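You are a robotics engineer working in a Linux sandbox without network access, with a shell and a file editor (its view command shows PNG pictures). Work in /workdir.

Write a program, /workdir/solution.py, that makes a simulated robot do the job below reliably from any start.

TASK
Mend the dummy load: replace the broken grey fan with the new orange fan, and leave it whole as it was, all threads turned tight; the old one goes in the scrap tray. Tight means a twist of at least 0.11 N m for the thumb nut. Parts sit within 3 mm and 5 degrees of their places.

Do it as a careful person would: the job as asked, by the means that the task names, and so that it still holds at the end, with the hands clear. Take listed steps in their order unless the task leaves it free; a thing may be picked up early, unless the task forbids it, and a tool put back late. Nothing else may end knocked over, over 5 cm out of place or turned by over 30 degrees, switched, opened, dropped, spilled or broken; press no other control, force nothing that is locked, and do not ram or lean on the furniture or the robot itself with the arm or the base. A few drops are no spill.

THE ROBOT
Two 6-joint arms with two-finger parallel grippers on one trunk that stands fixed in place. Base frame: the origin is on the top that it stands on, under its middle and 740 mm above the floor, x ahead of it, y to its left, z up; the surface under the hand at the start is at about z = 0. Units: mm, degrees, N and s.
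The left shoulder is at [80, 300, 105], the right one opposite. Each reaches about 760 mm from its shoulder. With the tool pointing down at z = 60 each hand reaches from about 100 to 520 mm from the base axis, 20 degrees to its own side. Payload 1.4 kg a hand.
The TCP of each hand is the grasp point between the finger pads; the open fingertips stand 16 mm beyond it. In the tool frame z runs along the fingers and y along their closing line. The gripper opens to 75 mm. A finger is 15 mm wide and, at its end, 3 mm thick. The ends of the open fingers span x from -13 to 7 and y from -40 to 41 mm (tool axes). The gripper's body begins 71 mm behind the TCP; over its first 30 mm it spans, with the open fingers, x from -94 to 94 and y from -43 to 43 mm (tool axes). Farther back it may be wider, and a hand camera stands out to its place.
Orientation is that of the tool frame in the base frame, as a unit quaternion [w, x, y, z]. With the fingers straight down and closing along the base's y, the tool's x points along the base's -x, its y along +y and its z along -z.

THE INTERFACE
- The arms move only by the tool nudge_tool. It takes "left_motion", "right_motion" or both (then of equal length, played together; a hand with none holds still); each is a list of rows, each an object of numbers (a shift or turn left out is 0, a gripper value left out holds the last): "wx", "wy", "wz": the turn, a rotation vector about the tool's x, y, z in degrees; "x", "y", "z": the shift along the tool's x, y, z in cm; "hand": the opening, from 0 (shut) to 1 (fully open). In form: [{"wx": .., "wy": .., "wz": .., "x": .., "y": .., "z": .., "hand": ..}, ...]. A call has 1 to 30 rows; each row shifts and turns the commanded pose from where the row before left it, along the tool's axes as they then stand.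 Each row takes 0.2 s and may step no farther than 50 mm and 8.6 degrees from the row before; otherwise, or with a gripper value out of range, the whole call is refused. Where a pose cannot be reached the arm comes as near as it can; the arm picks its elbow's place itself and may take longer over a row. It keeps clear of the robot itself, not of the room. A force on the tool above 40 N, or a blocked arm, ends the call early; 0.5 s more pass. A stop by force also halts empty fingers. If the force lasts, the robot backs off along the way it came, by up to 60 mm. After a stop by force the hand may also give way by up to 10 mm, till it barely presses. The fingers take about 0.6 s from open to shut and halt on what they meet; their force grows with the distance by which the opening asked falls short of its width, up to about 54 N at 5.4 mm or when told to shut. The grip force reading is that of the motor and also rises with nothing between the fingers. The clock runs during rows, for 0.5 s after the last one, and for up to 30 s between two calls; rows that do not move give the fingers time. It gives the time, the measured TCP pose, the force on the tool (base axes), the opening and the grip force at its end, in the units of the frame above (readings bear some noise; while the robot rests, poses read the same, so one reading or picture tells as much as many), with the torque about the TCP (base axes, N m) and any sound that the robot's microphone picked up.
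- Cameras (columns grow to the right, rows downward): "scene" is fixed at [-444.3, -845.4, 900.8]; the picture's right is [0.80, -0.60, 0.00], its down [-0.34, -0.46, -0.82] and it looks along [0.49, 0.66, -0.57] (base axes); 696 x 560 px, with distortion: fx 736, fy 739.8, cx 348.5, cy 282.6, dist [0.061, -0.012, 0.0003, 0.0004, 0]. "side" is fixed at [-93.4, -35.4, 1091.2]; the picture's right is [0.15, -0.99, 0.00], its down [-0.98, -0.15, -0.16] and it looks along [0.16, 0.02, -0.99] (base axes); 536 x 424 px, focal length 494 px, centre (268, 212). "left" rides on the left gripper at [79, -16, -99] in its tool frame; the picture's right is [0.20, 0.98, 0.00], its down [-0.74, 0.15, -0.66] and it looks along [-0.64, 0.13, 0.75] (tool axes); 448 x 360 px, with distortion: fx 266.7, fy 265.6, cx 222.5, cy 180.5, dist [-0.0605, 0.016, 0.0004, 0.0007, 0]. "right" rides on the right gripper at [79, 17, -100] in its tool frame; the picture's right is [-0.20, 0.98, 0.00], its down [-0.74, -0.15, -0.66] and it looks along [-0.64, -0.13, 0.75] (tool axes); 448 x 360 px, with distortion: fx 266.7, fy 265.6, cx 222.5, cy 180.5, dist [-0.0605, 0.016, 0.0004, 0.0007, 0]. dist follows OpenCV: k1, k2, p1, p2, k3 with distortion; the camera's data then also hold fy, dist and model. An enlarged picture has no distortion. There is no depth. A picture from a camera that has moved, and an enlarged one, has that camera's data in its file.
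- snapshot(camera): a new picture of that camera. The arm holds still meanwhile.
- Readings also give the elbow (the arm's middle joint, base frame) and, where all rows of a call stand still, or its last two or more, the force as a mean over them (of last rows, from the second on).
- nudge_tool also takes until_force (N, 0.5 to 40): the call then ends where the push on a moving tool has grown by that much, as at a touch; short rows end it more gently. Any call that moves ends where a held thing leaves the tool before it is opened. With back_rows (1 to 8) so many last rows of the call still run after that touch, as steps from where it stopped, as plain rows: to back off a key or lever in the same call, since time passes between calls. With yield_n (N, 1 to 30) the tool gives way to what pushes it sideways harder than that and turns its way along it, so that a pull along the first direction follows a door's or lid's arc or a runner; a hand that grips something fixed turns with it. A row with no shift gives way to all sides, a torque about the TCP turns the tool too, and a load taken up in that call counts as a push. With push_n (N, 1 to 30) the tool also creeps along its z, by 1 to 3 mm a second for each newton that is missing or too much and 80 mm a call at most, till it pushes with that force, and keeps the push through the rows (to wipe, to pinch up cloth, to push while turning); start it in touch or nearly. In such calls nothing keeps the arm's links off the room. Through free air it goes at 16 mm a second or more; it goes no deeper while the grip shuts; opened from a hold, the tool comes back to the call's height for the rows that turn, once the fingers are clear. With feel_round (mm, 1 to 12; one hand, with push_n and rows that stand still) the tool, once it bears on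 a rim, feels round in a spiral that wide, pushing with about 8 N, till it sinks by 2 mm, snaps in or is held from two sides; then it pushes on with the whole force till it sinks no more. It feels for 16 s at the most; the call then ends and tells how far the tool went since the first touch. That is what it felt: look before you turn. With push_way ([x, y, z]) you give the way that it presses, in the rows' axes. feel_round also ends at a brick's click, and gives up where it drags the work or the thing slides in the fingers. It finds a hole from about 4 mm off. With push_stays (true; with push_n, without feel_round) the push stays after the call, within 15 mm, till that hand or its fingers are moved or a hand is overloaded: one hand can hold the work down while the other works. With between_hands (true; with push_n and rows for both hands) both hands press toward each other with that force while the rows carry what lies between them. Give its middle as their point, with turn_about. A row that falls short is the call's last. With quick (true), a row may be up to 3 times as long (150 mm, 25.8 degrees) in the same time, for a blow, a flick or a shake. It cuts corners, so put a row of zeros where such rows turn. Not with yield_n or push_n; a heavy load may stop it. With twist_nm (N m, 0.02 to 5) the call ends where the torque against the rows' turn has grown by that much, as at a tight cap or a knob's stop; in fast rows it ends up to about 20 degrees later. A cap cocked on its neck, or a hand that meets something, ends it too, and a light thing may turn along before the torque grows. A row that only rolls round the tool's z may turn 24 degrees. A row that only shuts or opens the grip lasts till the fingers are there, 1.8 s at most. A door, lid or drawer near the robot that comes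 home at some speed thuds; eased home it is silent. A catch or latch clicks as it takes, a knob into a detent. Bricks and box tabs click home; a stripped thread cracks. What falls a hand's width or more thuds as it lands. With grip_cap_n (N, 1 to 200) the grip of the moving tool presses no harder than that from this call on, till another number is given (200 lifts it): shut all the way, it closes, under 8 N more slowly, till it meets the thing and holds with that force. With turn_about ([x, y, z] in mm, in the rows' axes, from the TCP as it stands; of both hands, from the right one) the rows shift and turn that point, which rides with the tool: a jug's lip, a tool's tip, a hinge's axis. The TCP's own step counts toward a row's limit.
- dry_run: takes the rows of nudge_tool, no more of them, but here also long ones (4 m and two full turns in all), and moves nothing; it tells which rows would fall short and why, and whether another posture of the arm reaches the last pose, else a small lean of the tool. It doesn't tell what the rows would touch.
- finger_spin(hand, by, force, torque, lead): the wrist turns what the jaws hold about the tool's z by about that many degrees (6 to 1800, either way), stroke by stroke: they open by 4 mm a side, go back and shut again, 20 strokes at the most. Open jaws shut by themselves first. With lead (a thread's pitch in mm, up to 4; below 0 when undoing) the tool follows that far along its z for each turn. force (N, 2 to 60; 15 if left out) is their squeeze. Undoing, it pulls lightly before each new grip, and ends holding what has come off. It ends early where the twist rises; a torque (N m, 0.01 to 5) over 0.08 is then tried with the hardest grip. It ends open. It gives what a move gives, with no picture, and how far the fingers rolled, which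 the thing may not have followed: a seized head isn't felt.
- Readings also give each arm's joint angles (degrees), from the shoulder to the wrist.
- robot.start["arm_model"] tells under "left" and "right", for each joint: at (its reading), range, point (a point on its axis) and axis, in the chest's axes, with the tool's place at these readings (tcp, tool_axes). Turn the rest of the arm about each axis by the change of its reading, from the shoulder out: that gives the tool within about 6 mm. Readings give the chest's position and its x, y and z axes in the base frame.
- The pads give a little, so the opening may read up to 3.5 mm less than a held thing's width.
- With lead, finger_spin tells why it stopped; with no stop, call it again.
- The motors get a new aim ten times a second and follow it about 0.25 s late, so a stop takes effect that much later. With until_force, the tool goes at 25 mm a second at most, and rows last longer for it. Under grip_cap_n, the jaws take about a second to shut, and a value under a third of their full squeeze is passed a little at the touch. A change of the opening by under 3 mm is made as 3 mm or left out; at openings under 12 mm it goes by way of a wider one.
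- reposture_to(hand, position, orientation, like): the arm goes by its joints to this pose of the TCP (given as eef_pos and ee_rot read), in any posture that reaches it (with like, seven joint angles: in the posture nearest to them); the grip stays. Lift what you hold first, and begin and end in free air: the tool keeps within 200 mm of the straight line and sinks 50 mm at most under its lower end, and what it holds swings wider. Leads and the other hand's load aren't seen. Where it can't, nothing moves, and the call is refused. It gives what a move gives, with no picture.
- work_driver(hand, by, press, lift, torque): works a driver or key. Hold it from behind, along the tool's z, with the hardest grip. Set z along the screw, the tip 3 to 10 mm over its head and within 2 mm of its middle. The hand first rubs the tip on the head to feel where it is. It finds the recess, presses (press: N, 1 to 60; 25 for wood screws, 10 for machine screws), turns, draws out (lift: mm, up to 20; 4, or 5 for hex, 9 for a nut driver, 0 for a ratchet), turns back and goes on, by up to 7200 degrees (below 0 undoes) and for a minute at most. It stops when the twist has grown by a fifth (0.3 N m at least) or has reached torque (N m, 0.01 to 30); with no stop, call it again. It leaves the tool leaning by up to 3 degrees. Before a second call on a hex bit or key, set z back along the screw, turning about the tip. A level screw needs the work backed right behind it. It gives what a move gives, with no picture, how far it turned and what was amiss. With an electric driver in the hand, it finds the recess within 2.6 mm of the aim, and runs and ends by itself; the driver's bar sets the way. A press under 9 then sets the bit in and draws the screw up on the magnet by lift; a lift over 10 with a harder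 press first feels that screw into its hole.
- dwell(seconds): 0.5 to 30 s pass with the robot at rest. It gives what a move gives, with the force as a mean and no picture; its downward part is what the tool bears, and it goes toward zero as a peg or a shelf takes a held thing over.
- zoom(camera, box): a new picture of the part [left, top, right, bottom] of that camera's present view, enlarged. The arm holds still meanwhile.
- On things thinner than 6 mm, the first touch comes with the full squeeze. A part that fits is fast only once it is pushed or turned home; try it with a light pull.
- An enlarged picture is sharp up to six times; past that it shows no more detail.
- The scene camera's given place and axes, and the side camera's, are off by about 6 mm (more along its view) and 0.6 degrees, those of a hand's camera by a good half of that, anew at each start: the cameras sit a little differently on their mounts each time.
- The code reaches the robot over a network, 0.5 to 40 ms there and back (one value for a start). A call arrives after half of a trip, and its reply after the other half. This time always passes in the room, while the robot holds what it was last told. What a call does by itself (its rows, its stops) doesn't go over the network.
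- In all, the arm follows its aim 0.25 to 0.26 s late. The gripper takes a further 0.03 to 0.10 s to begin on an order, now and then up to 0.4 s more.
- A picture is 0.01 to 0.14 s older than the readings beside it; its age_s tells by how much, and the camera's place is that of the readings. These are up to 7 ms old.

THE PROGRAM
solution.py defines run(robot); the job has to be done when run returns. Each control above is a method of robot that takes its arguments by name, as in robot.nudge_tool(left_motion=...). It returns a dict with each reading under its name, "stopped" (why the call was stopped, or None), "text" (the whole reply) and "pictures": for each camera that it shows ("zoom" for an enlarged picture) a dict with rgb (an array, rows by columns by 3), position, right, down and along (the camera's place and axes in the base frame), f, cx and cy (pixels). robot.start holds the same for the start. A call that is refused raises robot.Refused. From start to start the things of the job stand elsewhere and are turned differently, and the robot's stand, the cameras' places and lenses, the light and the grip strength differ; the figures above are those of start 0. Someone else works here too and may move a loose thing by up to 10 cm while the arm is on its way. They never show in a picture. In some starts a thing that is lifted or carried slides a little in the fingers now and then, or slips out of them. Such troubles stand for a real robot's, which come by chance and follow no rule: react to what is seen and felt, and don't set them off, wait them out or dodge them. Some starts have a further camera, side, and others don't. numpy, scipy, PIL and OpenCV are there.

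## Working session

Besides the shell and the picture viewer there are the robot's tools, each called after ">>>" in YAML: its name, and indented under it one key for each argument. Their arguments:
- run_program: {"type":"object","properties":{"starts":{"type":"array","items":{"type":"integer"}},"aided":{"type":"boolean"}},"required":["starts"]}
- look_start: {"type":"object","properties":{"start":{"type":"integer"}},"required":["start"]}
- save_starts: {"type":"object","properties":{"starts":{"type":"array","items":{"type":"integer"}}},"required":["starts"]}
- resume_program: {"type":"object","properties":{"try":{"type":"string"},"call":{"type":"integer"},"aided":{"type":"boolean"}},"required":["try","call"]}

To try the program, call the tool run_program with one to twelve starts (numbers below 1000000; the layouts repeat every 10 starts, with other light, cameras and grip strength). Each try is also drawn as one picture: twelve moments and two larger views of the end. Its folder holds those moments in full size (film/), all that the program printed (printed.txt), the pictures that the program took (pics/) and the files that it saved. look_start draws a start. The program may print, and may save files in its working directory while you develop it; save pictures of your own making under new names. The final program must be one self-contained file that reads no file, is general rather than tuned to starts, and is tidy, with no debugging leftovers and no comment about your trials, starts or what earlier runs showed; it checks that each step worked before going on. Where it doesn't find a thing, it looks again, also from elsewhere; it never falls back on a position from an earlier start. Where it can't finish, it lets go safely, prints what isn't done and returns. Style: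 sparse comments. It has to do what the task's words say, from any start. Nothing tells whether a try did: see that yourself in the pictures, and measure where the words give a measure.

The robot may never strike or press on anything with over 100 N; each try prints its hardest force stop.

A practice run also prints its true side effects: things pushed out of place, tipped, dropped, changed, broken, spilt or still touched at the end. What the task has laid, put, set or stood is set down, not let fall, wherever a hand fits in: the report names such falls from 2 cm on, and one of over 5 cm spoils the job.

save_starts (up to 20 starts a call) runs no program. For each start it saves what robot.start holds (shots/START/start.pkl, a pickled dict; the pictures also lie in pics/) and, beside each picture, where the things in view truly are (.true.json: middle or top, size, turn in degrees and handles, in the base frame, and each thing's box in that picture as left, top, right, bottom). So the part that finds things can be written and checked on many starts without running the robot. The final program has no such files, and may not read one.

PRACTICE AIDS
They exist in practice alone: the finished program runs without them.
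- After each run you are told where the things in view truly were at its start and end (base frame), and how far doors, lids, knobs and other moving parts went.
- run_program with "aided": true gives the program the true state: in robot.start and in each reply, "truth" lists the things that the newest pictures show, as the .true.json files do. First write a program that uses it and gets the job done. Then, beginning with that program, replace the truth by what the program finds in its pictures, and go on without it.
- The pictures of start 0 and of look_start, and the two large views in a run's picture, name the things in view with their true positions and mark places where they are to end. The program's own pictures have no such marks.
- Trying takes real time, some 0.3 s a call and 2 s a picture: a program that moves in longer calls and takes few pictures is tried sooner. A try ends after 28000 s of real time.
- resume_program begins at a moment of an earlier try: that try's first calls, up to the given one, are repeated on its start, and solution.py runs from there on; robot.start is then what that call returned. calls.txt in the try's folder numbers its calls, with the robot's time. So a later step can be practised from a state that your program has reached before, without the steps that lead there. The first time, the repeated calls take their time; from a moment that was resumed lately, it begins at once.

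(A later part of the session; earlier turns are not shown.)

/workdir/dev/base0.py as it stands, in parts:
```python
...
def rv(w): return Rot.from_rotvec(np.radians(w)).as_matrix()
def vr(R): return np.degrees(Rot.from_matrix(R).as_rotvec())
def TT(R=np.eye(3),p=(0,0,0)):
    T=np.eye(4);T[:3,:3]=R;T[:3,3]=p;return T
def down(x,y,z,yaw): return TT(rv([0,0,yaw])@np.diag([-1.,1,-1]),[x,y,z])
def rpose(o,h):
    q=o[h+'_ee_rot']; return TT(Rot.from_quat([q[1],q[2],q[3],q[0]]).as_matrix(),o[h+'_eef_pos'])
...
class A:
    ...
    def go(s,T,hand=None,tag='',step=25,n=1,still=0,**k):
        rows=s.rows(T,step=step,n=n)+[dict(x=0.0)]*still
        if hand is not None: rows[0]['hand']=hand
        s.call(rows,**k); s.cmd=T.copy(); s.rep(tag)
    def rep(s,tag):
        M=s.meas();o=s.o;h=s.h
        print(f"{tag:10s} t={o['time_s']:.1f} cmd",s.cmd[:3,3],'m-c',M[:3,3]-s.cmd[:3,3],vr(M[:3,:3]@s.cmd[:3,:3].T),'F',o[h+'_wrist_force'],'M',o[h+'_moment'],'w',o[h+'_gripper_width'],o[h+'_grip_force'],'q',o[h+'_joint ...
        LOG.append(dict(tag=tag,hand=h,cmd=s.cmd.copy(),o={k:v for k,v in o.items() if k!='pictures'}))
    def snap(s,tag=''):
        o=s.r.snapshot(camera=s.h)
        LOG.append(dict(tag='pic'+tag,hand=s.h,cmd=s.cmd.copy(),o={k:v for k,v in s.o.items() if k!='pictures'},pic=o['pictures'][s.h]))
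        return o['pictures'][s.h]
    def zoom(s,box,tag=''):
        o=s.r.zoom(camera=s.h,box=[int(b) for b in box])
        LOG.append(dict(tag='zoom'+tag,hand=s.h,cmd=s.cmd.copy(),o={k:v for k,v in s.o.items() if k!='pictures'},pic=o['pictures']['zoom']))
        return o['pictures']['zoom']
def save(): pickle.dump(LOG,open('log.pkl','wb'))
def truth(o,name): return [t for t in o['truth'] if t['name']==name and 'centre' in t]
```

```bash
cd /workdir; ls runs/005*; cat runs/005*/printed.txt
```

```text
calls.txt
film
film.png
log.pkl
pics
printed.txt
solution.py
/workdir/runs/005_start1 ['.link', 'solution.py', 'printed.txt', 'pics']
zero       t=0.8 cmd [305.1 295.  129.3] m-c [ 0.  -0.2  0. ] [0. 0. 0.] F [0.1, 0.1, -0.5] M [0.02, 0.0, 0.04] w 75.0 0.0 q [0.7, 4.0, 0.0, 99.6, 76.8, 89.4, 0.9] 
zero       t=1.5 cmd [305.1 295.  129.3] m-c [ 0.  -0.2  0. ] [0. 0. 0.] F [-0.5, -0.5, 0.5] M [0.01, 0.0, 0.02] w 75.0 0.1 q [0.7, 4.0, 0.0, 99.6, 76.8, 89.4, 0.9] 
zero       t=2.2 cmd [305.1 295.  129.3] m-c [ 0.  -0.2  0. ] [0. 0. 0.] F [-0.2, -0.1, 0.0] M [0.0, -0.01, 0.03] w 75.0 0.0 q [0.7, 4.0, 0.0, 99.6, 76.8, 89.4, 0.9] 
time_s: 2.2
left_eef_pos: [305.1, 294.8, 129.3]
left_ee_rot: [-0.003, -0.002, 1.0, -0.005]
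left_wrist_force: [-0.2, -0.1, 0.0]
left_mean force: [-0.1, -0.16, -0.51]
left_moment: [0.0, -0.01, 0.03]
left_gripper_width: 75.0
left_grip_force: 0.0
left_joint angles: [0.7, 4.0, 0.0, 99.6, 76.8, 89.4, 0.9]
left_elbow: [97.9, 300.2, 367.9]
right_eef_pos: [398.3, -293.8, 125.4]
right_ee_rot: [-0.003, -0.002, 1.0, 0.006]
right_wrist_force: [0.4, -0.4, -0.3]
right_mean force: [0.01, -0.14, 0.03]
right_moment: [0.02, 0.0, 0.0]
right_gripper_width: 75.0
right_grip_force: 0.1
right_joint angles: [0.7, 25.2, 0.0, 73.7, 81.5, 89.3, 0.5]
right_elbow: [192.2, -298.1, 344.0]
left joints allow a turn about the tool's z of: [120.0, -120.0]
chest position: [-0.2, -0.1, 104.9]
chest axes: [[1.0, 0.0, 0.0], [0.0, 1.0, 0.0], [0.0, 0.0, 1.0]]
['stopped', 'text', 'time_s', 'left_eef_pos', 'left_ee_rot', 'left_wrist_force', 'left_mean force', 'left_moment', 'left_gripper_width', 'left_grip_force', 'left_joint angles', 'left_elbow', 'right_eef_pos', 'right_ee_rot', 'right_wrist_force', 'right_mean force', 'right_moment', 'right_gripper_width', 'right_grip_force', 'right_joint angles', 'right_elbow', "left joints allow a turn about the tool's z of", 'chest position', 'chest axes', 'truth', 'pictures'] []
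up         t=3.1 cmd [300. 290. 165.] m-c [ 3.3  1.2 -9.1] [-0.57  0.34 -0.23] F [-0.3, 0.9, -0.5] M [-0.03, -0.02, -0.05] w 75.0 0.1 q [1.5, 4.0, 0.0, 93.6, 82.8, 89.4, 1.3] 
over       t=5.8 cmd [171.  69. 165.] m-c [-0.5  2.1 -2. ] [-0.37  0.49  1.23] F [-1.9, 1.3, -2.5] M [0.02, -0.04, -0.03] w 75.0 0.0 q [63.4, 6.1, 0.0, 89.5, 84.3, 89.4, 2.6] 
zero       t=6.5 cmd [171.  69. 165.] m-c [-1.2  2.4 -1.5] [-0.22  0.53  0.82] F [-0.6, 3.8, -2.2] M [-0.04, 0.02, -0.02] w 75.0 0.0 q [63.6, 6.1, 0.0, 89.4, 84.5, 89.4, 2.4] 
ax01       t=7.2 cmd [172.  69. 165.] m-c [-1.9  2.3 -1.4] [-0.31  0.59  0.66] F [-1.3, 2.1, -2.6] M [-0.02, 0.01, -0.01] w 75.0 0.1 q [63.5, 6.2, 0.0, 89.3, 84.5, 89.4, 2.2] 
ax01       t=8.0 cmd [173.  69. 165.] m-c [-1.9  2.  -0.9] [-0.37  0.49  0.56] F [-0.9, 1.5, -2.0] M [-0.04, 0.0, 0.02] w 75.0 0.1 q [63.4, 6.2, 0.0, 89.1, 84.6, 89.4, 2.0] 
ax01       t=8.7 cmd [174.  69. 165.] m-c [-2.5  2.  -0.9] [-0.31  0.59  0.51] F [-1.9, 2.0, -2.5] M [-0.05, 0.0, 0.05] w 75.0 0.0 q [63.4, 6.3, 0.0, 89.0, 84.6, 89.4, 1.9] 
ax01       t=9.4 cmd [175.  69. 165.] m-c [-3.1  1.8 -0.9] [-0.37  0.49  0.51] F [-1.5, 2.5, -2.7] M [0.0, 0.01, 0.01] w 75.0 0.0 q [63.3, 6.3, 0.0, 89.0, 84.6, 89.4, 1.8] 
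ax01       t=10.1 cmd [176.  69. 165.] m-c [-3.8  1.7 -0.9] [-0.37  0.49  0.41] F [-2.5, 3.4, -2.3] M [-0.05, 0.01, 0.0] w 75.0 0.1 q [63.3, 6.4, 0.0, 88.9, 84.6, 89.4, 1.7] 
ax01       t=10.8 cmd [177.  69. 165.] m-c [-4.1  1.3 -0.7] [-0.37  0.49  0.25] F [-0.9, 1.9, -1.2] M [0.01, -0.01, 0.05] w 75.0 0.1 q [63.2, 6.5, 0.0, 88.7, 84.7, 89.4, 1.5] 
ax01       t=11.5 cmd [178.  69. 165.] m-c [-3.9  1.5 -0.6] [-0.37  0.49  0.25] F [-2.3, 1.4, -2.0] M [-0.01, 0.06, 0.04] w 75.0 0.1 q [63.0, 6.6, 0.0, 88.6, 84.7, 89.4, 1.3] 
ax01       t=12.3 cmd [179.  69. 165.] m-c [-4.7  1.5 -0.6] [-0.37  0.49  0.15] F [-1.9, 1.6, -2.3] M [-0.02, 0.01, 0.02] w 75.0 0.1 q [63.0, 6.6, 0.0, 88.5, 84.7, 89.4, 1.2] 
ax0-1      t=13.0 cmd [178.  69. 165.] m-c [-3.7  1.5 -0.5] [-0.37  0.49  0.15] F [-1.9, 2.5, -1.8] M [-0.03, 0.04, 0.02] w 75.0 0.0 q [63.0, 6.7, 0.0, 88.5, 84.7, 89.4, 1.2] 
ax0-1      t=13.7 cmd [177.  69. 165.] m-c [-2.8  1.4 -0.4] [-0.37  0.49  0.15] F [-2.1, 2.2, -2.7] M [0.0, 0.03, 0.0] w 75.0 0.0 q [63.0, 6.6, 0.0, 88.5, 84.7, 89.4, 1.2] 
ax0-1      t=14.4 cmd [176.  69. 165.] m-c [-2.3  1.1 -0.4] [-0.43  0.39  0.15] F [-0.9, 2.3, -2.3] M [-0.05, 0.04, -0.02] w 75.0 0.1 q [63.1, 6.6, 0.0, 88.5, 84.7, 89.4, 1.2] 
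ax0-1      t=15.1 cmd [175.  69. 165.] m-c [-1.3  1.  -0.4] [-0.43  0.39  0.15] F [-0.5, 1.5, -1.6] M [-0.01, -0.03, -0.01] w 75.0 0.1 q [63.1, 6.6, 0.0, 88.5, 84.7, 89.4, 1.2] 
ax0-1      t=15.8 cmd [174.  69. 165.] m-c [-0.7  0.5 -0.5] [-0.43  0.39 -0.01] F [-0.7, 1.6, 0.2] M [-0.05, 0.02, -0.01] w 75.0 0.1 q [63.2, 6.6, 0.0, 88.5, 84.7, 89.4, 1.3] 
ax0-1      t=16.6 cmd [173.  69. 165.] m-c [ 0.2  0.4 -0.5] [-0.43  0.39 -0.01] F [-0.3, 1.0, -0.6] M [-0.02, -0.02, 0.04] w 75.0 0.1 q [63.3, 6.6, 0.0, 88.5, 84.7, 89.4, 1.3] 
ax0-1      t=17.3 cmd [172.  69. 165.] m-c [ 0.9  0.2 -0.5] [-0.43  0.39 -0.1 ] F [0.2, 1.2, -0.5] M [-0.01, 0.01, -0.03] w 75.0 0.1 q [63.4, 6.6, 0.0, 88.5, 84.7, 89.4, 1.3] 
ax0-1      t=18.0 cmd [171.  69. 165.] m-c [ 1.2 -0.1  0. ] [-0.43  0.39 -0.26] F [0.9, 0.6, -1.0] M [-0.02, 0.04, -0.03] w 75.0 0.1 q [63.5, 6.6, 0.0, 88.5, 84.7, 89.4, 1.3] 
ax0-1      t=18.7 cmd [170.  69. 165.] m-c [ 1.2 -0.6  0. ] [-0.43  0.39 -0.26] F [0.0, 0.1, 0.2] M [-0.03, 0.0, -0.04] w 75.0 0.1 q [63.7, 6.6, 0.0, 88.5, 84.7, 89.4, 1.5] 
ax0-1      t=19.4 cmd [169.  69. 165.] m-c [ 1.5 -0.7 -0.1] [-0.43  0.39 -0.26] F [1.0, -0.3, 1.3] M [-0.03, 0.01, -0.01] w 75.0 0.1 q [63.9, 6.6, 0.0, 88.5, 84.7, 89.4, 1.6] 
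ax0-1      t=20.1 cmd [168.  69. 165.] m-c [ 2.3 -0.8 -0.1] [-0.43  0.39 -0.26] F [0.9, -0.8, 0.0] M [0.0, 0.03, -0.03] w 75.0 0.1 q [63.9, 6.6, 0.0, 88.5, 84.7, 89.4, 1.7] 
ax0-1      t=20.9 cmd [167.  69. 165.] m-c [ 1.8 -1.6  0. ] [-0.43  0.39 -0.26] F [0.3, -0.9, 0.3] M [-0.03, -0.03, 0.02] w 75.0 0.1 q [64.2, 6.6, 0.0, 88.5, 84.7, 89.4, 1.9] 
ax11       t=21.6 cmd [167.  70. 165.] m-c [ 1.8 -2.6  0. ] [-0.43  0.39 -0.26] F [1.0, -1.4, 0.6] M [-0.05, 0.03, 0.01] w 75.0 0.0 q [64.2, 6.6, 0.0, 88.5, 84.7, 89.4, 2.0] 
ax11       t=22.3 cmd [167.  71. 165.] m-c [ 1.8 -3.5  0. ] [-0.43  0.39 -0.26] F [0.8, -1.3, 1.1] M [-0.03, 0.01, -0.02] w 75.0 0.1 q [64.2, 6.6, 0.0, 88.5, 84.6, 89.4, 1.9] 
ax11       t=23.0 cmd [167.  72. 165.] m-c [ 1.8 -4.1 -0.4] [-0.37  0.49 -0.26] F [1.5, -1.6, 0.9] M [-0.03, 0.02, -0.01] w 75.0 0.0 q [64.2, 6.5, 0.0, 88.7, 84.7, 89.4, 1.9] 
ax11       t=23.7 cmd [167.  73. 165.] m-c [ 1.5 -4.1 -1.3] [-0.22  0.53 -0.16] F [1.3, -1.5, 2.2] M [-0.02, 0.04, -0.02] w 75.0 0.1 q [64.2, 6.5, 0.0, 88.9, 84.7, 89.4, 1.9] 
ax11       t=24.4 cmd [167.  74. 165.] m-c [ 1.2 -4.5 -1.7] [ 0.    0.67 -0.16] F [1.0, -2.0, 1.2] M [0.02, 0.04, 0.03] w 75.0 0.0 q [64.1, 6.5, 0.0, 89.1, 84.7, 89.4, 1.9] 
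ax11       t=25.1 cmd [167.  75. 165.] m-c [ 1.4 -4.3 -1.3] [-0.16  0.63 -0.1 ] F [1.7, -2.3, 1.2] M [-0.01, 0.04, 0.01] w 75.0 0.0 q [64.0, 6.2, 0.0, 89.2, 84.7, 89.4, 1.9] 
ax11       t=25.9 cmd [167.  76. 165.] m-c [ 1.  -4.8 -1.8] [-0.16  0.63 -0.16] F [0.3, -3.6, 1.6] M [-0.02, 0.04, -0.02] w 75.0 0.1 q [64.1, 6.2, 0.0, 89.4, 84.7, 89.4, 1.9] 
ax11       t=26.6 cmd [167.  77. 165.] m-c [ 0.8 -5.3 -1.1] [-0.22  0.53 -0.1 ] F [1.2, -1.8, 1.1] M [-0.02, 0.03, -0.01] w 75.0 0.1 q [64.0, 5.9, 0.0, 89.5, 84.7, 89.4, 1.9] 
ax1-1      t=27.3 cmd [167.  76. 165.] m-c [ 0.8 -4.3 -1.1] [-0.22  0.53 -0.1 ] F [1.7, -1.8, 0.8] M [-0.04, 0.01, -0.01] w 75.0 0.0 q [64.0, 5.9, 0.0, 89.5, 84.7, 89.4, 1.9] 
ax1-1      t=28.0 cmd [167.  75. 165.] m-c [ 0.3 -3.5 -1.1] [-0.16  0.63 -0.16] F [1.6, -1.5, 0.6] M [-0.01, 0.01, -0.02] w 75.0 0.1 q [64.1, 5.9, 0.0, 89.5, 84.7, 89.4, 1.9] 
ax1-1      t=28.7 cmd [167.  74. 165.] m-c [ 0.3 -2.5 -1.2] [-0.16  0.63 -0.16] F [1.2, -0.6, 1.1] M [-0.04, 0.03, -0.03] w 75.0 0.0 q [64.1, 5.9, 0.0, 89.6, 84.7, 89.4, 1.9] 
ax1-1      t=29.4 cmd [167.  73. 165.] m-c [ 0.2 -1.4 -1.3] [-0.12  0.47 -0.16] F [0.6, -0.7, -0.2] M [0.0, 0.01, 0.0] w 75.0 0.1 q [64.2, 5.9, 0.0, 89.5, 84.7, 89.4, 1.9] 
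ax1-1      t=30.1 cmd [167.  72. 165.] m-c [ 0.  -0.5 -1.3] [-0.06  0.57 -0.26] F [1.0, 0.2, -0.5] M [-0.04, 0.03, -0.02] w 75.0 0.0 q [64.2, 5.9, 0.0, 89.5, 84.7, 89.4, 2.0] 
ax1-1      t=30.9 cmd [167.  71. 165.] m-c [ 0.   0.5 -1.3] [-0.06  0.57 -0.26] F [0.7, 0.2, 0.1] M [-0.02, 0.01, -0.05] w 75.0 0.1 q [64.2, 5.9, 0.0, 89.5, 84.7, 89.4, 2.0] 
ax1-1      t=31.6 cmd [167.  70. 165.] m-c [-0.1  1.4 -1.3] [-0.06  0.57 -0.26] F [-0.3, 1.8, -1.0] M [-0.01, 0.0, -0.01] w 75.0 0.0 q [64.2, 5.9, 0.0, 89.5, 84.7, 89.4, 2.0] 
ax1-1      t=32.3 cmd [167.  69. 165.] m-c [-0.7  2.1 -1.3] [-0.06  0.57 -0.26] F [-0.5, 1.2, 0.0] M [-0.02, -0.01, -0.03] w 75.0 0.1 q [64.4, 6.0, 0.0, 89.5, 84.7, 89.4, 2.1] 
ax1-1      t=33.0 cmd [167.  68. 165.] m-c [-0.9  3.  -1.3] [-0.06  0.57 -0.26] F [-0.8, 2.1, -1.4] M [-0.01, 0.01, -0.02] w 75.0 0.0 q [64.4, 6.0, 0.0, 89.5, 84.7, 89.4, 2.2] 
ax1-1      t=33.7 cmd [167.  67. 165.] m-c [-0.9  3.9 -1.2] [-0.06  0.57 -0.26] F [-0.8, 2.8, -2.1] M [-0.03, 0.0, 0.02] w 75.0 0.1 q [64.4, 6.0, 0.0, 89.5, 84.7, 89.4, 2.2] 
ax1-1      t=34.4 cmd [167.  66. 165.] m-c [-1.   3.3 -1.1] [-0.12  0.47 -0.26] F [-0.7, 3.4, -1.6] M [0.0, 0.0, -0.04] w 75.0 0.0 q [64.5, 6.2, 0.0, 89.2, 84.7, 89.4, 2.2] 
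ax1-1      t=35.2 cmd [167.  65. 165.] m-c [-1.5  3.8 -1. ] [-0.12  0.47 -0.26] F [-0.3, 2.8, -2.8] M [0.0, 0.03, -0.02] w 75.0 0.1 q [64.7, 6.3, 0.0, 89.1, 84.7, 89.4, 2.4] 
ax21       t=35.9 cmd [167.  65. 166.] m-c [-1.2  3.1 -1. ] [-0.37  0.49 -0.26] F [-0.4, 3.3, -2.3] M [-0.06, -0.01, -0.05] w 75.0 0.1 q [64.7, 6.3, 0.0, 88.9, 84.7, 89.5, 2.4] 
ax21       t=36.6 cmd [167.  65. 167.] m-c [-1.1  2.9 -1.5] [-0.37  0.49 -0.26] F [-0.9, 2.2, -1.3] M [-0.05, 0.03, 0.01] w 75.0 0.1 q [64.7, 6.3, 0.0, 88.7, 84.8, 89.5, 2.4] 
ax21       t=37.3 cmd [167.  65. 168.] m-c [-1.2  2.5 -1.4] [-0.43  0.39 -0.26] F [-1.2, 2.3, -2.6] M [-0.04, 0.05, -0.02] w 75.0 0.0 q [64.7, 6.4, 0.0, 88.4, 85.1, 89.5, 2.5] 
ax21       t=38.0 cmd [167.  65. 169.] m-c [-1.   2.8 -1.7] [-0.43  0.39 -0.26] F [0.5, 2.5, -1.9] M [-0.02, 0.03, -0.02] w 75.0 0.1 q [64.7, 6.4, 0.0, 88.2, 85.3, 89.5, 2.5] 
ax21       t=38.7 cmd [167.  65. 170.] m-c [-1.   1.9 -1.4] [-0.43  0.39 -0.26] F [-1.0, 3.2, -0.9] M [-0.01, 0.01, -0.02] w 75.0 0.1 q [64.7, 6.6, 0.0, 87.7, 85.5, 89.5, 2.5] 
ax21       t=39.5 cmd [167.  65. 171.] m-c [-1.2  2.8 -2.1] [-0.27  0.43 -0.26] F [-0.9, 2.5, -0.7] M [-0.05, 0.01, -0.01] w 75.0 0.1 q [64.7, 6.6, 0.0, 87.5, 85.8, 89.5, 2.5] 
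ax21       t=40.2 cmd [167.  65. 172.] m-c [-0.8  2.1 -0.6] [-0.43  0.39 -0.26] F [-0.1, 2.8, -2.8] M [-0.01, 0.02, -0.01] w 75.0 0.0 q [64.7, 6.6, 0.0, 86.9, 86.2, 89.5, 2.4] 
ax21       t=40.9 cmd [167.  65. 173.] m-c [-1.   2.4 -1.5] [-0.33  0.33 -0.26] F [-0.8, 2.6, -1.2] M [-0.02, 0.02, -0.01] w 75.0 0.0 q [64.7, 6.6, 0.0, 86.9, 86.3, 89.5, 2.5] 
ax2-1      t=41.6 cmd [167.  65. 172.] m-c [-1.   2.3 -0.5] [-0.33  0.33 -0.26] F [-1.2, 2.4, -2.8] M [-0.02, 0.03, -0.01] w 75.0 0.1 q [64.7, 6.6, 0.0, 86.9, 86.3, 89.5, 2.5] 
ax2-1      t=42.3 cmd [167.  65. 171.] m-c [-1.   2.2  0.5] [-0.43  0.39 -0.26] F [-1.3, 2.8, -1.1] M [-0.04, 0.01, -0.02] w 75.0 0.0 q [64.7, 6.6, 0.0, 86.9, 86.2, 89.5, 2.5] 
ax2-1      t=43.0 cmd [167.  65. 170.] m-c [-0.9  1.9  1.5] [-0.43  0.39 -0.26] F [-0.5, 0.7, -1.2] M [-0.03, -0.01, -0.03] w 75.0 0.2 q [64.7, 6.6, 0.0, 86.9, 86.2, 89.5, 2.5] 
ax2-1      t=43.8 cmd [167.  65. 169.] m-c [-0.9  1.9  2.4] [-0.43  0.39 -0.26] F [-0.6, 1.1, -0.3] M [-0.02, 0.03, -0.02] w 75.0 0.0 q [64.8, 6.7, 0.0, 86.9, 86.2, 89.5, 2.5] 
ax2-1      t=44.5 cmd [167.  65. 168.] m-c [-0.9  1.8  3.4] [-0.49  0.3  -0.26] F [0.4, 1.9, 0.4] M [0.02, 0.05, 0.0] w 75.0 0.1 q [64.8, 6.7, 0.0, 86.9, 86.1, 89.5, 2.5] 
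ax2-1      t=45.2 cmd [167.  65. 167.] m-c [-0.9  1.7  4.3] [-0.49  0.3  -0.26] F [0.5, 1.5, -0.5] M [0.0, 0.03, -0.04] w 75.0 0.0 q [64.8, 6.7, 0.0, 86.9, 86.1, 89.5, 2.5] 
ax2-1      t=45.9 cmd [167.  65. 166.] m-c [-0.8  1.1  5.1] [-0.75  0.31 -0.26] F [-0.3, 0.6, 0.3] M [0.04, 0.05, -0.08] w 75.0 0.0 q [64.8, 6.7, 0.0, 86.9, 85.9, 89.5, 2.5] 
ax2-1      t=46.6 cmd [167.  65. 165.] m-c [-0.3  0.2  5.8] [-0.9   0.28 -0.26] F [0.1, -0.2, 1.4] M [0.02, 0.04, -0.01] w 75.0 0.0 q [64.8, 6.7, 0.0, 87.0, 85.6, 89.5, 2.5] 
ax2-1      t=47.3 cmd [167.  65. 164.] m-c [-0.1 -0.2  6.5] [-0.96  0.18 -0.26] F [0.3, -0.4, 2.4] M [-0.01, 0.04, -0.05] w 75.0 0.1 q [64.8, 6.7, 0.0, 87.0, 85.5, 89.5, 2.5] 
ax2-1      t=48.0 cmd [167.  65. 163.] m-c [-0.3  0.   5.7] [-0.81  0.22 -0.26] F [0.8, -0.2, 1.1] M [-0.02, 0.04, -0.04] w 75.0 0.1 q [64.8, 6.7, 0.0, 87.5, 85.2, 89.5, 2.5] 
ax2-1      t=48.8 cmd [167.  65. 162.] m-c [-0.1 -0.2  5.2] [-0.81  0.22 -0.26] F [-0.5, -0.2, 1.0] M [0.02, -0.02, -0.05] w 75.0 0.1 q [64.8, 6.7, 0.0, 87.8, 84.9, 89.5, 2.5] 
ax2-1      t=49.5 cmd [167.  65. 161.] m-c [ 0.  -0.2  5.1] [-0.81  0.22 -0.26] F [1.4, -1.1, 0.9] M [0.01, 0.04, -0.01] w 75.0 0.1 q [64.8, 6.7, 0.0, 88.1, 84.6, 89.5, 2.5] 
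low        t=50.4 cmd [171.  69. 135.] m-c [-4.5  0.3  2.4] [ 0.75  1.02 -0.01] F [0.1, -2.1, 1.3] M [0.0, 0.03, 0.06] w 75.0 0.0 q [64.5, 6.6, 0.0, 95.0, 79.5, 89.5, 2.5] 
shut       t=51.5 cmd [171.  69. 135.] m-c [-2.8 -2.4  1.1] [ 0.14  0.45 -0.01] F [1.0, -2.1, 1.1] M [-0.02, 0.02, -0.01] w 0.0 42.4 q [64.5, 6.6, 0.0, 95.2, 78.5, 89.7, 2.5] 
left hand would fall short: row 1 (row 1: joint 4 at its end (1 is at the shoulder); short by 58.0 mm and 0.0 degrees; no clear posture reaches the last pose from here; it does with the tool turned by [-13.0, -7.0, 0.0] degrees about the base axes)
{'stopped': None, 'text': 'left hand would fall short: row 1 (row 1: joint 6 at its end (1 is at the shoulder); short by 1.0 mm and 21.0 degrees; no clear posture reaches the last pose from here)', 'left hand would fall short': 'row 1 (row 1: joint 6 at its end (1 is at the shoulder); short by 1.0 mm and 21.0 degrees; no clear posture reaches the last pose from here)', 'truth': [{'name': 'dummy load', 'centre': [171.0, 69.0, 41.0], 'size': [170.0, 120.0, 82.0], 'yaw': -62.0, 'tilt': 0, 'foot_top_z': [0.0, 82.0]}, {'name': 'new orange fan', 'centre': [101.0, -149.0, 13.0], 'size': [60.0, 67.0, 25.0], 'yaw': -140.0, 'tilt': 0, 'foot_top_z': [0.0, 25.0]}, {'name': 'white fan guard', 'centre': [171.0, 69.0, 81.0], 'size': [60.0, 60.0, 15.0], 'yaw': -62.0, 'tilt': 0, 'foot_top_z': [73.0, 88.0]}, {'name': 'thumb nut', 'centre': [137.0, 79.0, 88.0], 'size': [21.0, 21.0, 24.0], 'yaw': -62.0, 'tilt': 0, 'foot_top_z': [76.0, 100.0]}, {'name': 'thumb nut', 'centre': [205.0, 58.0, 88.0], 'size': [21.0, 21.0, 24.0], 'yaw': -62.0, 'tilt': 0, 'foot_top_z': [76.0, 100.0]}, {'name': 'broken grey fan', 'centre': [168.0, 67.0, 61.0], 'size': [60.0, 67.0, 25.0], 'yaw': -62.0, 'tilt': 0, 'foot_top_z': [48.0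, 73.0]}, {'name': 'scrap tray', 'top': [236.0, 324.0, 4.0], 'size': [132.0, 112.0], 'yaw': -78.0}, {'name': 'scrap tray', 'centre': [236.0, 324.0, 14.0], 'size': [140.0, 120.0, 28.0], 'yaw': -78.0, 'tilt': 0, 'foot_top_z': [0.0, 28.0]}, {'name': 'fan leaflet', 'centre': [449.0, 195.0, 133.0], 'size': [420.0, 193.0, 265.0], 'yaw': -94.0, 'tilt': 0, 'foot_top_z': [0.0, 265.0]}], 'pictures': {}}
```

```bash
cd /workdir; ls runs/005*/pics/*.png | tr '\n' ' '; python3 -c "
import cv2,numpy as np,pickle
L=[l for l in pickle.load(open('runs/005_start1/log.pkl','rb')) if 'pic' in l]
for l in L: print(l['tag'],l['pic']['rgb'].shape,l['pic']['f'],l['pic']['cx'],l['pic']['cy'])
ims=[cv2.resize(l['pic']['rgb'][:,:,::-1],(672,540),interpolation=cv2.INTER_CUBIC) for l in L]
cv2.imwrite('v/a.png',np.vstack([np.hstack(ims[:3]),np.hstack(ims[3:])]))
"
```

```text
runs/005_start1/pics/000_left.png runs/005_start1/pics/000_right.png runs/005_start1/pics/000_scene.png runs/005_start1/pics/000_side.png runs/005_start1/pics/007_left.png runs/005_start1/pics/078_left.png runs/005_start1/pics/079_zoom.png runs/005_start1/pics/080_zoom.png runs/005_start1/pics/083_left.png runs/005_start1/pics/084_zoom.png pic (360, 448, 3) 266.7 222.5 180.5
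pic (360, 448, 3) 266.7 222.5 180.5
zoom (358, 448, 3) 519.7 221.1 180.2
zoom (358, 448, 3) 1176.2 413.7 315.9
pic (360, 448, 3) 266.7 222.5 180.5
zoom (358, 448, 3) 1580.6 221.1 301.8
```

View /workdir/v/a.png

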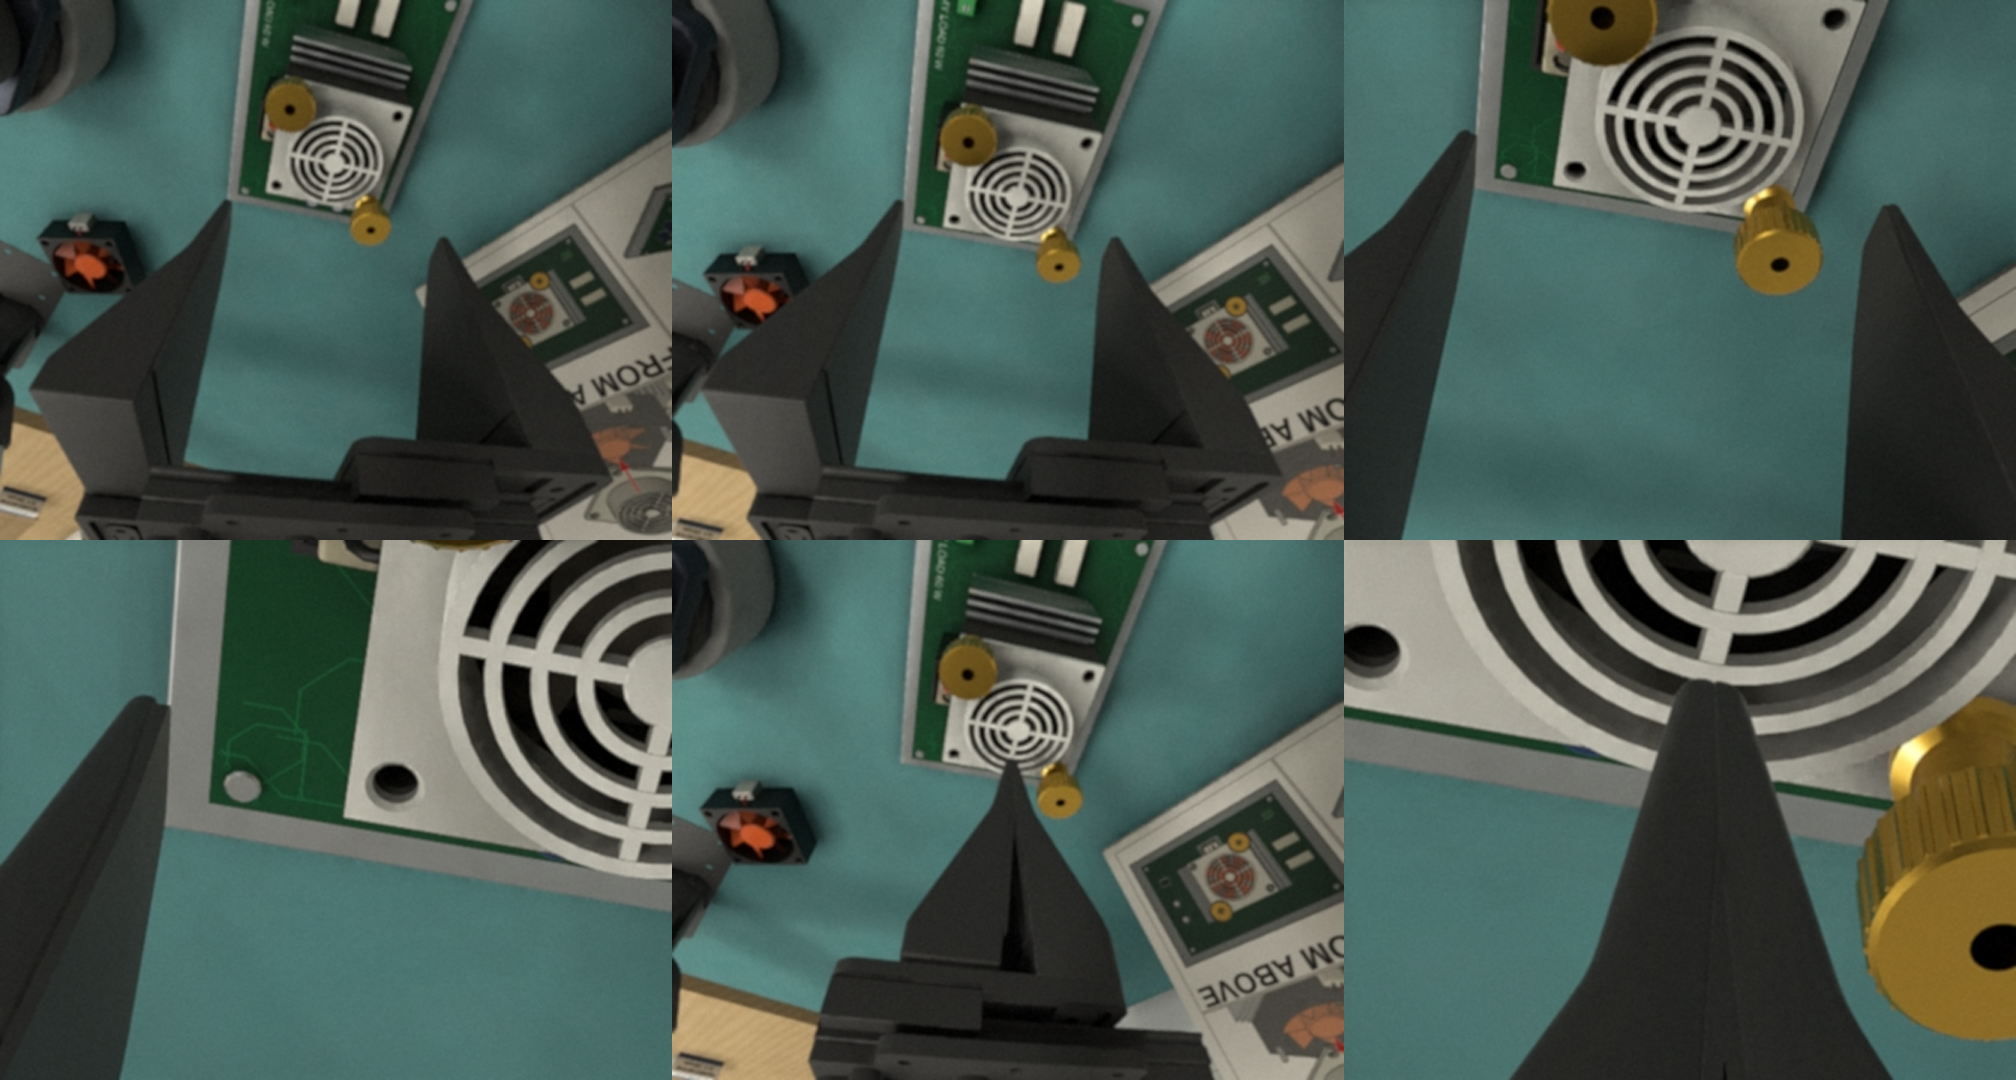

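```bash
cd /workdir; cat > dev/tri.py <<'E'
import numpy as np, json
from scipy.optimize import least_squares
from scipy.spatial.transform import Rotation as Rot
np.set_printoptions(precision=1,suppress=True)
cams=[json.load(open(f'runs/003_start1/pics/00{i}_zoom.json')) for i in (1,4)]
RL=Rot.from_euler('z',-62,degrees=True).as_matrix(); pL=np.array([171,69,0.])
def proj(i,x,P):
    c=cams[i]; R=np.array([c['right'],c['down'],c['along']])
    W=(Rot.from_rotvec(x[:3]).as_matrix()@(np.array(P,float)-[0,0,50]))+[0,0,50]+x[3:6]
    d=R@(RL@W+pL-c['position']); return np.array([c['cx']+c['f']*d[0]/d[2],c['cy']+c['f']*d[1]/d[2]])
def obs(d):
    bz,px,py,pz=d
    return [(0,(-85,60,bz),(130,171)),(0,(85,60,bz),(655,349)),(0,(-px,py,pz),(147,186)),(0,(px,py,pz),(617,346)),(0,(-px,-py,pz),(11,444)),
    (0,(-30,30,76),(272,154)),(0,(30,-30,76),(394,388)),(0,(-25,-25,100),(218,247)),(0,(25,25,100),(454,174)),(0,(0,0,88),(334,240)),(0,(-25,25,76),(280,174)),(0,(25,-25,76),(385,362)),
    (1,(85,-60,bz),(67,94)),(1,(-85,-60,bz),(487,68)),(1,(-85,60,bz),(515,366)),(1,(85,60,bz),(82,394)),(1,(px,-py,pz),(92,109)),(1,(-px,-py,pz),(467,85)),(1,(-px,py,pz),(489,347)),(1,(px,py,pz),(105,371)),
    (1,(-25,-25,100),(359,121)),(1,(25,25,100),(231,266)),(1,(25,-25,76),(222,140)),(1,(-25,25,76),(366,266)),(1,(0,0,88),(294,198))]
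f=lambda x:np.concatenate([proj(i,x[6*i:6*i+6],P)-uv for i,P,uv in obs(x[12:])]+[x[:3]*100,x[6:9]*100])
r=least_squares(f,np.r_[np.zeros(12),8,75,52,12]); x=r.x; print(x[12:],np.abs(r.fun).max())
def tri(a,b):
    r=least_squares(lambda P:np.r_[proj(0,x[:6],P)-a,proj(1,x[6:12],P)-b],[0,0,20.]); return r.x,np.abs(r.fun).max().round(1)
def onz(i,a,k,v):
    def P(q):
        q=list(q); q.insert(k,v); return q
    return np.array(P(least_squares(lambda q:proj(i,x[6*i:6*i+6],P(q))-a,[0,0.]).x))
for n,a,b in [('screw-+',(159,199),(477,335)),('screw++',(597,350),(117,358)),('screw--',(34,433),(456,97)),('cap1',(538,387),(137,277)),('cap2',(518,435),(134,231)),
 ('res far -x+y',(121,253),(472,261)),('res far -x-y',(111,275),(470,235)),('res near -x+y',(94,303),(468,210)),('res near -x-y',(84,326),(466,184)),
 ('sink +x+y',(497,293),(186,300)),('sink +x-y',(427,475),(177,143)),('sink -x-y',(148,352),(395,129)),('sock +x-y',(309,452),(256,108)),('sock -x-y',(236,422),(311,105)),('chip',(481,527),(135,173)),('term',(81,398),(435,122))]:
    print(n,*tri(a,b))
print(onz(0,(233,486),2,x[15]),onz(0,(305,511),2,x[15]),onz(0,(147,415),2,x[15]),onz(0,(419,520),2,x[15]))
print(onz(1,(412,212),2,20),onz(1,(416,264),2,20), onz(1,(232,198),2,88),onz(1,(357,198),2,88),onz(1,(202,266),2,100))
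E
python3 dev/tri.py
```

```text
[ 6.6 75.1 51.9 13.2] 5.818787069182179
screw-+ [-70.1  47.5  14.5] 1.0
screw++ [70.1 47.4 14.4] 0.6
screw-- [-70.  -47.1  15.5] 0.8
cap1 [60.2 18.  28.1] 0.9
cap2 [60.3  0.  27.9] 1.0
res far -x+y [-70.5  19.2  21.1] 0.4
res far -x-y [-69.9   9.3  22.7] 1.0
res near -x+y [-70.7  -0.9  20.9] 0.3
res near -x-y [-70.  -10.9  22.4] 1.2
sink +x+y [41.5 30.3 48.2] 1.5
sink +x-y [ 42.5 -31.3  40. ] 1.4
sink -x-y [-42.2 -29.9  49.3] 0.0
sock +x-y [ 11.  -41.8  47. ] 1.0
sock -x-y [-10.7 -41.5  48.4] 0.2
chip [ 59.1 -24.8  14.5] 0.4
term [-60.  -36.   24.3] 0.5
[-10.9 -39.4  13.2] [ 11.1 -39.1  13.2] [-42.9 -26.6  13.2] [ 41.9 -28.9  13.2]
[-48.6  -1.6  20. ] [-48.5  18.9  20. ] [22.9 -1.4 88. ] [-23.    1.5  88. ] [ 35.5  24.4 100. ]
```

```bash
cd /workdir; cat > dev/kin.py <<'E'
class Chain:
    def __init__(s,m,chest):
        k=[0,1,3,4,5,6]
        s.at=np.array(m['at'])[k]; s.lim=np.array(m['range'])[k]
        s.pt=np.array(m['point'])[k]+chest; s.ax=np.array(m['axis'])[k]; s.ax/=np.linalg.norm(s.ax,axis=1)[:,None]
        u,_,v=np.linalg.svd(np.array(m['tool_axes']).T); s.T0=TT(u@v,np.array(m['tcp'])+chest)
    def fk(s,q,jac=False):
        T=np.eye(4); A=[];P=[]
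        for i in range(6):
            A.append(T[:3,:3]@s.ax[i]);P.append(T[:3,:3]@s.pt[i]+T[:3,3])
            R=rv(s.ax[i]*(q[i]-s.at[i])); T=T@TT(R,s.pt[i]-R@s.pt[i])
        T=T@s.T0
        if not jac: return T
        A=np.array(A);P=np.array(P)
        return T,np.vstack([np.radians(np.cross(A,T[:3,3]-P)).T,A.T])
    def ik(s,T,q):
        q=np.array(q,float)
        for i in range(40):
            F,J=s.fk(q,True); e=np.r_[T[:3,3]-F[:3,3],vr(T[:3,:3]@F[:3,:3].T)]
            if np.abs(e).max()<1e-3: return q
            d=np.linalg.solve(J.T@J+1e-4*np.eye(6),J.T@e); q+=d*min(1,25/np.abs(d).max())
        return None
E
cat dev/base0.py dev/kin.py > dev/t.py; cat >> dev/t.py <<'E'
s=pickle.load(open('shots/1/start.pkl','rb'))
C=Chain(s['arm_model']['left'],np.array(s['chest position']))
L=pickle.load(open('runs/005_start1/log.pkl','rb'))
for l in L[3:70:3]:
    q=np.array(l['o']['left_joint angles'])[[0,1,3,4,5,6]]; M=rpose(l['o'],'left'); F=C.fk(q)
    print(l['tag'],F[:3,3]-M[:3,3],vr(F[:3,:3]@M[:3,:3].T),'cmd-q',C.ik(l['cmd'],q)-C.ik(M,q))
for r in (120,160,200,300,400,450,500,550):
    out=[]
    for z in (15,60,110,140,160,180,200):
        q=C.ik(down(60+r,300,z,0),[0,20,80,80,90,0]); out.append('   -   ' if q is None else f"{q[1]:3.0f}/{q[2]:3.0f}/{q[3]:3.0f}")
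    print(r,*out)
E
python3 dev/t.py
```

```text
up [-0.1  -0.42 -0.53] [-0.01  0.07  0.03] cmd-q [ 0.56 -0.75 -1.34  1.77  0.58  0.79]
zero [-0.4  -0.38 -0.12] [-0.04  0.   -0.02] cmd-q [ 0.44  0.62 -1.05  0.39  0.57 -0.38]
ax01 [-0.42 -0.49 -0.03] [-0.04 -0.1  -0.01] cmd-q [ 0.19  0.7  -0.99  0.31  0.67 -0.32]
ax01 [-0.37 -0.01  0.1 ] [ 0.02 -0.    0.05] cmd-q [-0.21  0.8  -1.05  0.36  0.61 -0.46]
ax0-1 [-0.35 -0.52 -0.21] [ 0.02 -0.01  0.05] cmd-q [-0.14  0.79 -0.99  0.31  0.61 -0.29]
ax0-1 [-0.2  -0.13  0.11] [-0.01  0.05 -0.05] cmd-q [ 0.19  0.53 -0.66  0.33  0.55  0.04]
ax0-1 [-0.67  0.04  0.21] [-0.01  0.05  0.  ] cmd-q [ 0.46  0.16 -0.26  0.31  0.55  0.56]
ax0-1 [-0.49 -0.13 -0.19] [-0.01  0.05 -0.04] cmd-q [ 0.46 -0.09  0.11  0.19  0.54  0.72]
ax11 [-0.28  0.05 -0.29] [-0.    0.06  0.06] cmd-q [ 0.36 -0.5   0.59  0.13  0.54  0.62]
ax11 [-0.57 -0.05 -0.01] [ 0.05  0.05 -0.14] cmd-q [ 0.21 -0.95  0.75  0.17  0.57  0.38]
ax11 [-0.58 -0.28 -0.07] [ 0.17  0.04 -0.04] cmd-q [ 0.1  -1.11  0.78  0.19  0.63  0.26]
ax1-1 [-0.17  0.02  0.09] [-0.01 -0.05 -0.04] cmd-q [ 0.09 -0.81  0.61  0.06  0.63  0.25]
ax1-1 [-0.34 -0.21  0.29] [-0.11  0.01  0.06] cmd-q [ 0.22 -0.24 -0.08  0.12  0.54  0.48]
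ax1-1 [-0.46 -0.31 -0.12] [-0.02  0.05 -0.04] cmd-q [ 0.31  0.35 -0.73  0.18  0.54  0.58]
ax1-1 [-0.08  0.12 -0.06] [-0.05  0.11 -0.04] cmd-q [ 0.32  0.71 -1.07  0.26  0.48  0.58]
ax21 [-0.04 -0.11 -0.2 ] [-0.02 -0.13 -0.04] cmd-q [ 0.34  0.86 -1.29  0.56  0.6   0.6 ]
ax21 [ 0.17  0.06 -0.41] [ 0.04 -0.03  0.06] cmd-q [ 0.24  0.73 -1.12  0.61  0.54  0.5 ]
ax21 [-0.08  0.1   0.16] [-0.06  0.03  0.06] cmd-q [ 0.23  0.79 -1.21  0.58  0.45  0.49]
ax2-1 [-0.    0.22  0.08] [-0.05 -0.07  0.06] cmd-q [ 0.26  0.61 -0.31 -0.08  0.54  0.52]
ax2-1 [-0.18 -0.25 -0.2 ] [ 0.01  0.02 -0.04] cmd-q [ 0.21  0.55  0.42 -0.65  0.48  0.47]
ax2-1 [-0.06 -0.32 -0.2 ] [ 0.03 -0.07 -0.04] cmd-q [ 0.24  0.45  1.11 -0.77  0.57  0.5 ]
ax2-1 [-0.17 -0.28 -0.43] [ 0.05 -0.03 -0.04] cmd-q [ 0.24  0.37  0.86 -0.59  0.54  0.5 ]
zoom [-0.46  0.01 -0.12] [ 0.04 -0.1   0.01] cmd-q [-0.42 -0.55  0.95 -1.51  0.6  -0.41]
120 -19/146/ 53 -23/138/ 65 -24/127/ 77 -24/120/ 84 -23/115/ 88 -22/109/ 92 -20/104/ 97
160  -9/139/ 50 -13/131/ 62 -15/121/ 74 -15/114/ 81 -14/109/ 85 -13/104/ 90 -12/ 98/ 94
200  -0/131/ 49  -4/123/ 61  -6/114/ 72  -6/107/ 79  -6/102/ 84  -5/ 97/ 88  -4/ 91/ 93
300  20/106/ 54  17/ 99/ 63  16/ 90/ 74  16/ 83/ 81  17/ 77/ 86  18/ 71/ 91  19/ 65/ 96
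400  42/ 72/ 66  41/ 64/ 75  42/ 50/ 88  46/ 37/ 97    -       -       -   
450  57/ 45/ 78  61/ 27/ 92    -       -       -       -       -   
500    -       -       -       -       -       -       -   
550    -       -       -       -       -       -       -   
```

```bash
cd /workdir; sed -i 's/^        print(f"{tag:10s}/        if VERB: print(f"{tag:10s}/; s/^LOG=\[\]/LOG=[]; VERB=False/' dev/base0.py; cat dev/base0.py dev/kin.py > solution.py; cat >> solution.py <<'E'
def quat(T):
    q=Rot.from_matrix(T[:3,:3]).as_quat(); return [float(q[3]),*map(float,q[:3])]
def run(robot):
    s=robot.start
    L=truth(s,'dummy load')[0]; x,y,_=L['centre']
    F=truth(s,'new orange fan')[0]; Tr=truth(s,'scrap tray')[0]
    for h in ('left','right'):
        a=A(robot,h); C=Chain(s['arm_model'][h],np.array(s['chest position']))
        sy=300 if h=='left' else -300
        home=down(290,sy,150,0)
        a.o=robot.reposture_to(hand=h,position=home[:3,3].tolist(),orientation=quat(home)); a.cmd=home.copy(); a.rep('home')
        if h=='left': print(a.o['text'][-300:])
        for w in (0.0,0.5,1.0):
            a.go(a.cmd,hand=w,tag='f',still=2); a.snap('f'); a.zoom([112,90,336,270],'f')
        q0=C.ik(home,[0,10,90,80,90,0])
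        if h=='left':
            for j in range(6):
                for d in (2.5,2.8,2.5,2.0,1.5,1.0,0.6,0.2,-0.2,-0.6,-1.0,-1.4,-3,-3,-2,-1.5,-1,-.5,0):
                    q=q0.copy(); q[j]+=d; a.go(C.fk(q),tag=f'j{j}')
        base=np.degrees(np.arctan2(y-sy,x-60))
        if np.hypot(y-sy,x-60)<330:
            for dx,dy,z,dyaw in ((0,0,160,0),(0,0,150,60),(0,0,150,110),(0,0,150,-60),(0,0,150,-110),(0,0,128,0)):
                a.go(down(x+dx,y+dy,z,base+dyaw),tag='v'); a.go(a.cmd); a.snap('L'); a.zoom([100,30,340,222],'L')
            a.go(down(x,y,160,base))
        for t,n in ((F,'F'),(Tr,'T')):
            tx,ty,_=t['centre']
            if np.hypot(ty-sy,tx-60)<300:
                base=np.degrees(np.arctan2(ty-sy,tx-60))
                a.go(down(tx,ty,160,base))
                for z,dyaw in ((120,0),(70,0),(70,70),(70,-70)):
                    a.go(down(tx,ty,z,base+dyaw),tag='v'); a.go(a.cmd); a.snap(n)
                    if n=='F': a.zoom([130,40,310,184],n)
                a.go(down(tx,ty,160,base))
        a.go(home)
    save()
E
```

```text
(no output)
```

>>> run_program:
  starts: [1,6]
  aided: true

```text
start 1: the program ran to its end; ended at 155 s after 193 calls; force stops 0; side effects: none; picture: runs/006_start1/film.png
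truly, at the start (base frame, mm): dummy load middle [171.0, 69.0, 41.0], turned -62.0 degrees; new orange fan middle [101.0, -149.0, 13.0], turned -140.0 degrees; white fan guard middle [171.0, 69.0, 81.0], turned -62.0 degrees; thumb nut middle [137.0, 79.0, 88.0], turned -62.0 degrees; thumb nut middle [205.0, 58.0, 88.0], turned -62.0 degrees; broken grey fan middle [168.0, 67.0, 61.0], turned -62.0 degrees; scrap tray top [236.0, 324.0, 4.0], turned -78.0 degrees; scrap tray middle [236.0, 324.0, 14.0], turned -78.0 degrees; fan leaflet middle [449.0, 195.0, 133.0], turned -94.0 degrees
truly, at the end (base frame, mm): dummy load middle [171.0, 69.0, 41.0], turned -62.0 degrees; new orange fan middle [101.0, -149.0, 13.0], turned -140.0 degrees; white fan guard middle [171.0, 69.0, 81.0], turned -62.0 degrees; thumb nut middle [137.0, 79.0, 88.0], turned -62.0 degrees; thumb nut middle [205.0, 58.0, 88.0], turned -62.0 degrees; broken grey fan middle [168.0, 67.0, 61.0], turned -62.0 degrees; scrap tray top [236.0, 324.0, 4.0], turned -78.0 degrees; scrap tray middle [236.0, 324.0, 14.0], turned -78.0 degrees; fan leaflet middle [449.0, 195.0, 133.0], turned -94.0 degrees
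rce: [-0.1, 0.0, 0.0]
right_moment: [-0.02, 0.04, -0.01]
right_gripper_width: 75.0
right_grip_force: 0.0
right_joint angles: [0.7, 25.2, 0.0, 73.7, 81.5, 89.3, 0.5]
right_elbow: [191.9, -298.1, 344.1]
chest position: [-0.2, -0.1, 104.9]
chest axes: [[1.0, 0.0, 0.0], [0.0, 1.0, 0.0], [0.0, 0.0, 1.0]]

start 6: the program ran to its end; ended at 157 s after 193 calls; force stops 0; side effects: none; picture: runs/006_start6/film.png
truly, at the start (base frame, mm): dummy load middle [170.0, -21.0, 41.0], turned -119.0 degrees; new orange fan middle [243.0, -321.0, 13.0], turned 28.0 degrees; white fan guard middle [170.0, -21.0, 81.0], turned -119.0 degrees; thumb nut middle [160.0, 13.0, 88.0], turned -119.0 degrees; thumb nut middle [179.0, -55.0, 88.0], turned -119.0 degrees; broken grey fan middle [167.0, -20.0, 61.0], turned -119.0 degrees; scrap tray top [256.0, 260.0, 4.0], turned -82.0 degrees; scrap tray middle [256.0, 260.0, 14.0], turned -82.0 degrees; fan leaflet middle [454.0, -116.0, 133.0], turned -92.0 degrees
truly, at the end (base frame, mm): dummy load middle [170.0, -21.0, 41.0], turned -119.0 degrees; new orange fan middle [243.0, -321.0, 13.0], turned 28.0 degrees; white fan guard middle [170.0, -21.0, 81.0], turned -119.0 degrees; thumb nut middle [160.0, 13.0, 88.0], turned -119.0 degrees; thumb nut middle [179.0, -55.0, 88.0], turned -119.0 degrees; broken grey fan middle [167.0, -20.0, 61.0], turned -119.0 degrees; scrap tray top [256.0, 260.0, 4.0], turned -82.0 degrees; scrap tray middle [256.0, 260.0, 14.0], turned -82.0 degrees; fan leaflet middle [454.0, -116.0, 133.0], turned -92.0 degrees
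st_force: [0.1, 0.0, 0.6]
right_moment: [-0.01, -0.02, 0.0]
right_gripper_width: 75.0
right_grip_force: 0.0
right_joint angles: [0.6, 4.1, 0.0, 100.0, 76.1, 89.3, 0.7]
right_elbow: [99.0, -300.0, 367.8]
chest position: [0.2, 0.0, 105.0]
chest axes: [[1.0, 0.0, 0.0], [0.0, 1.0, 0.0], [0.0, 0.0, 1.0]]
```

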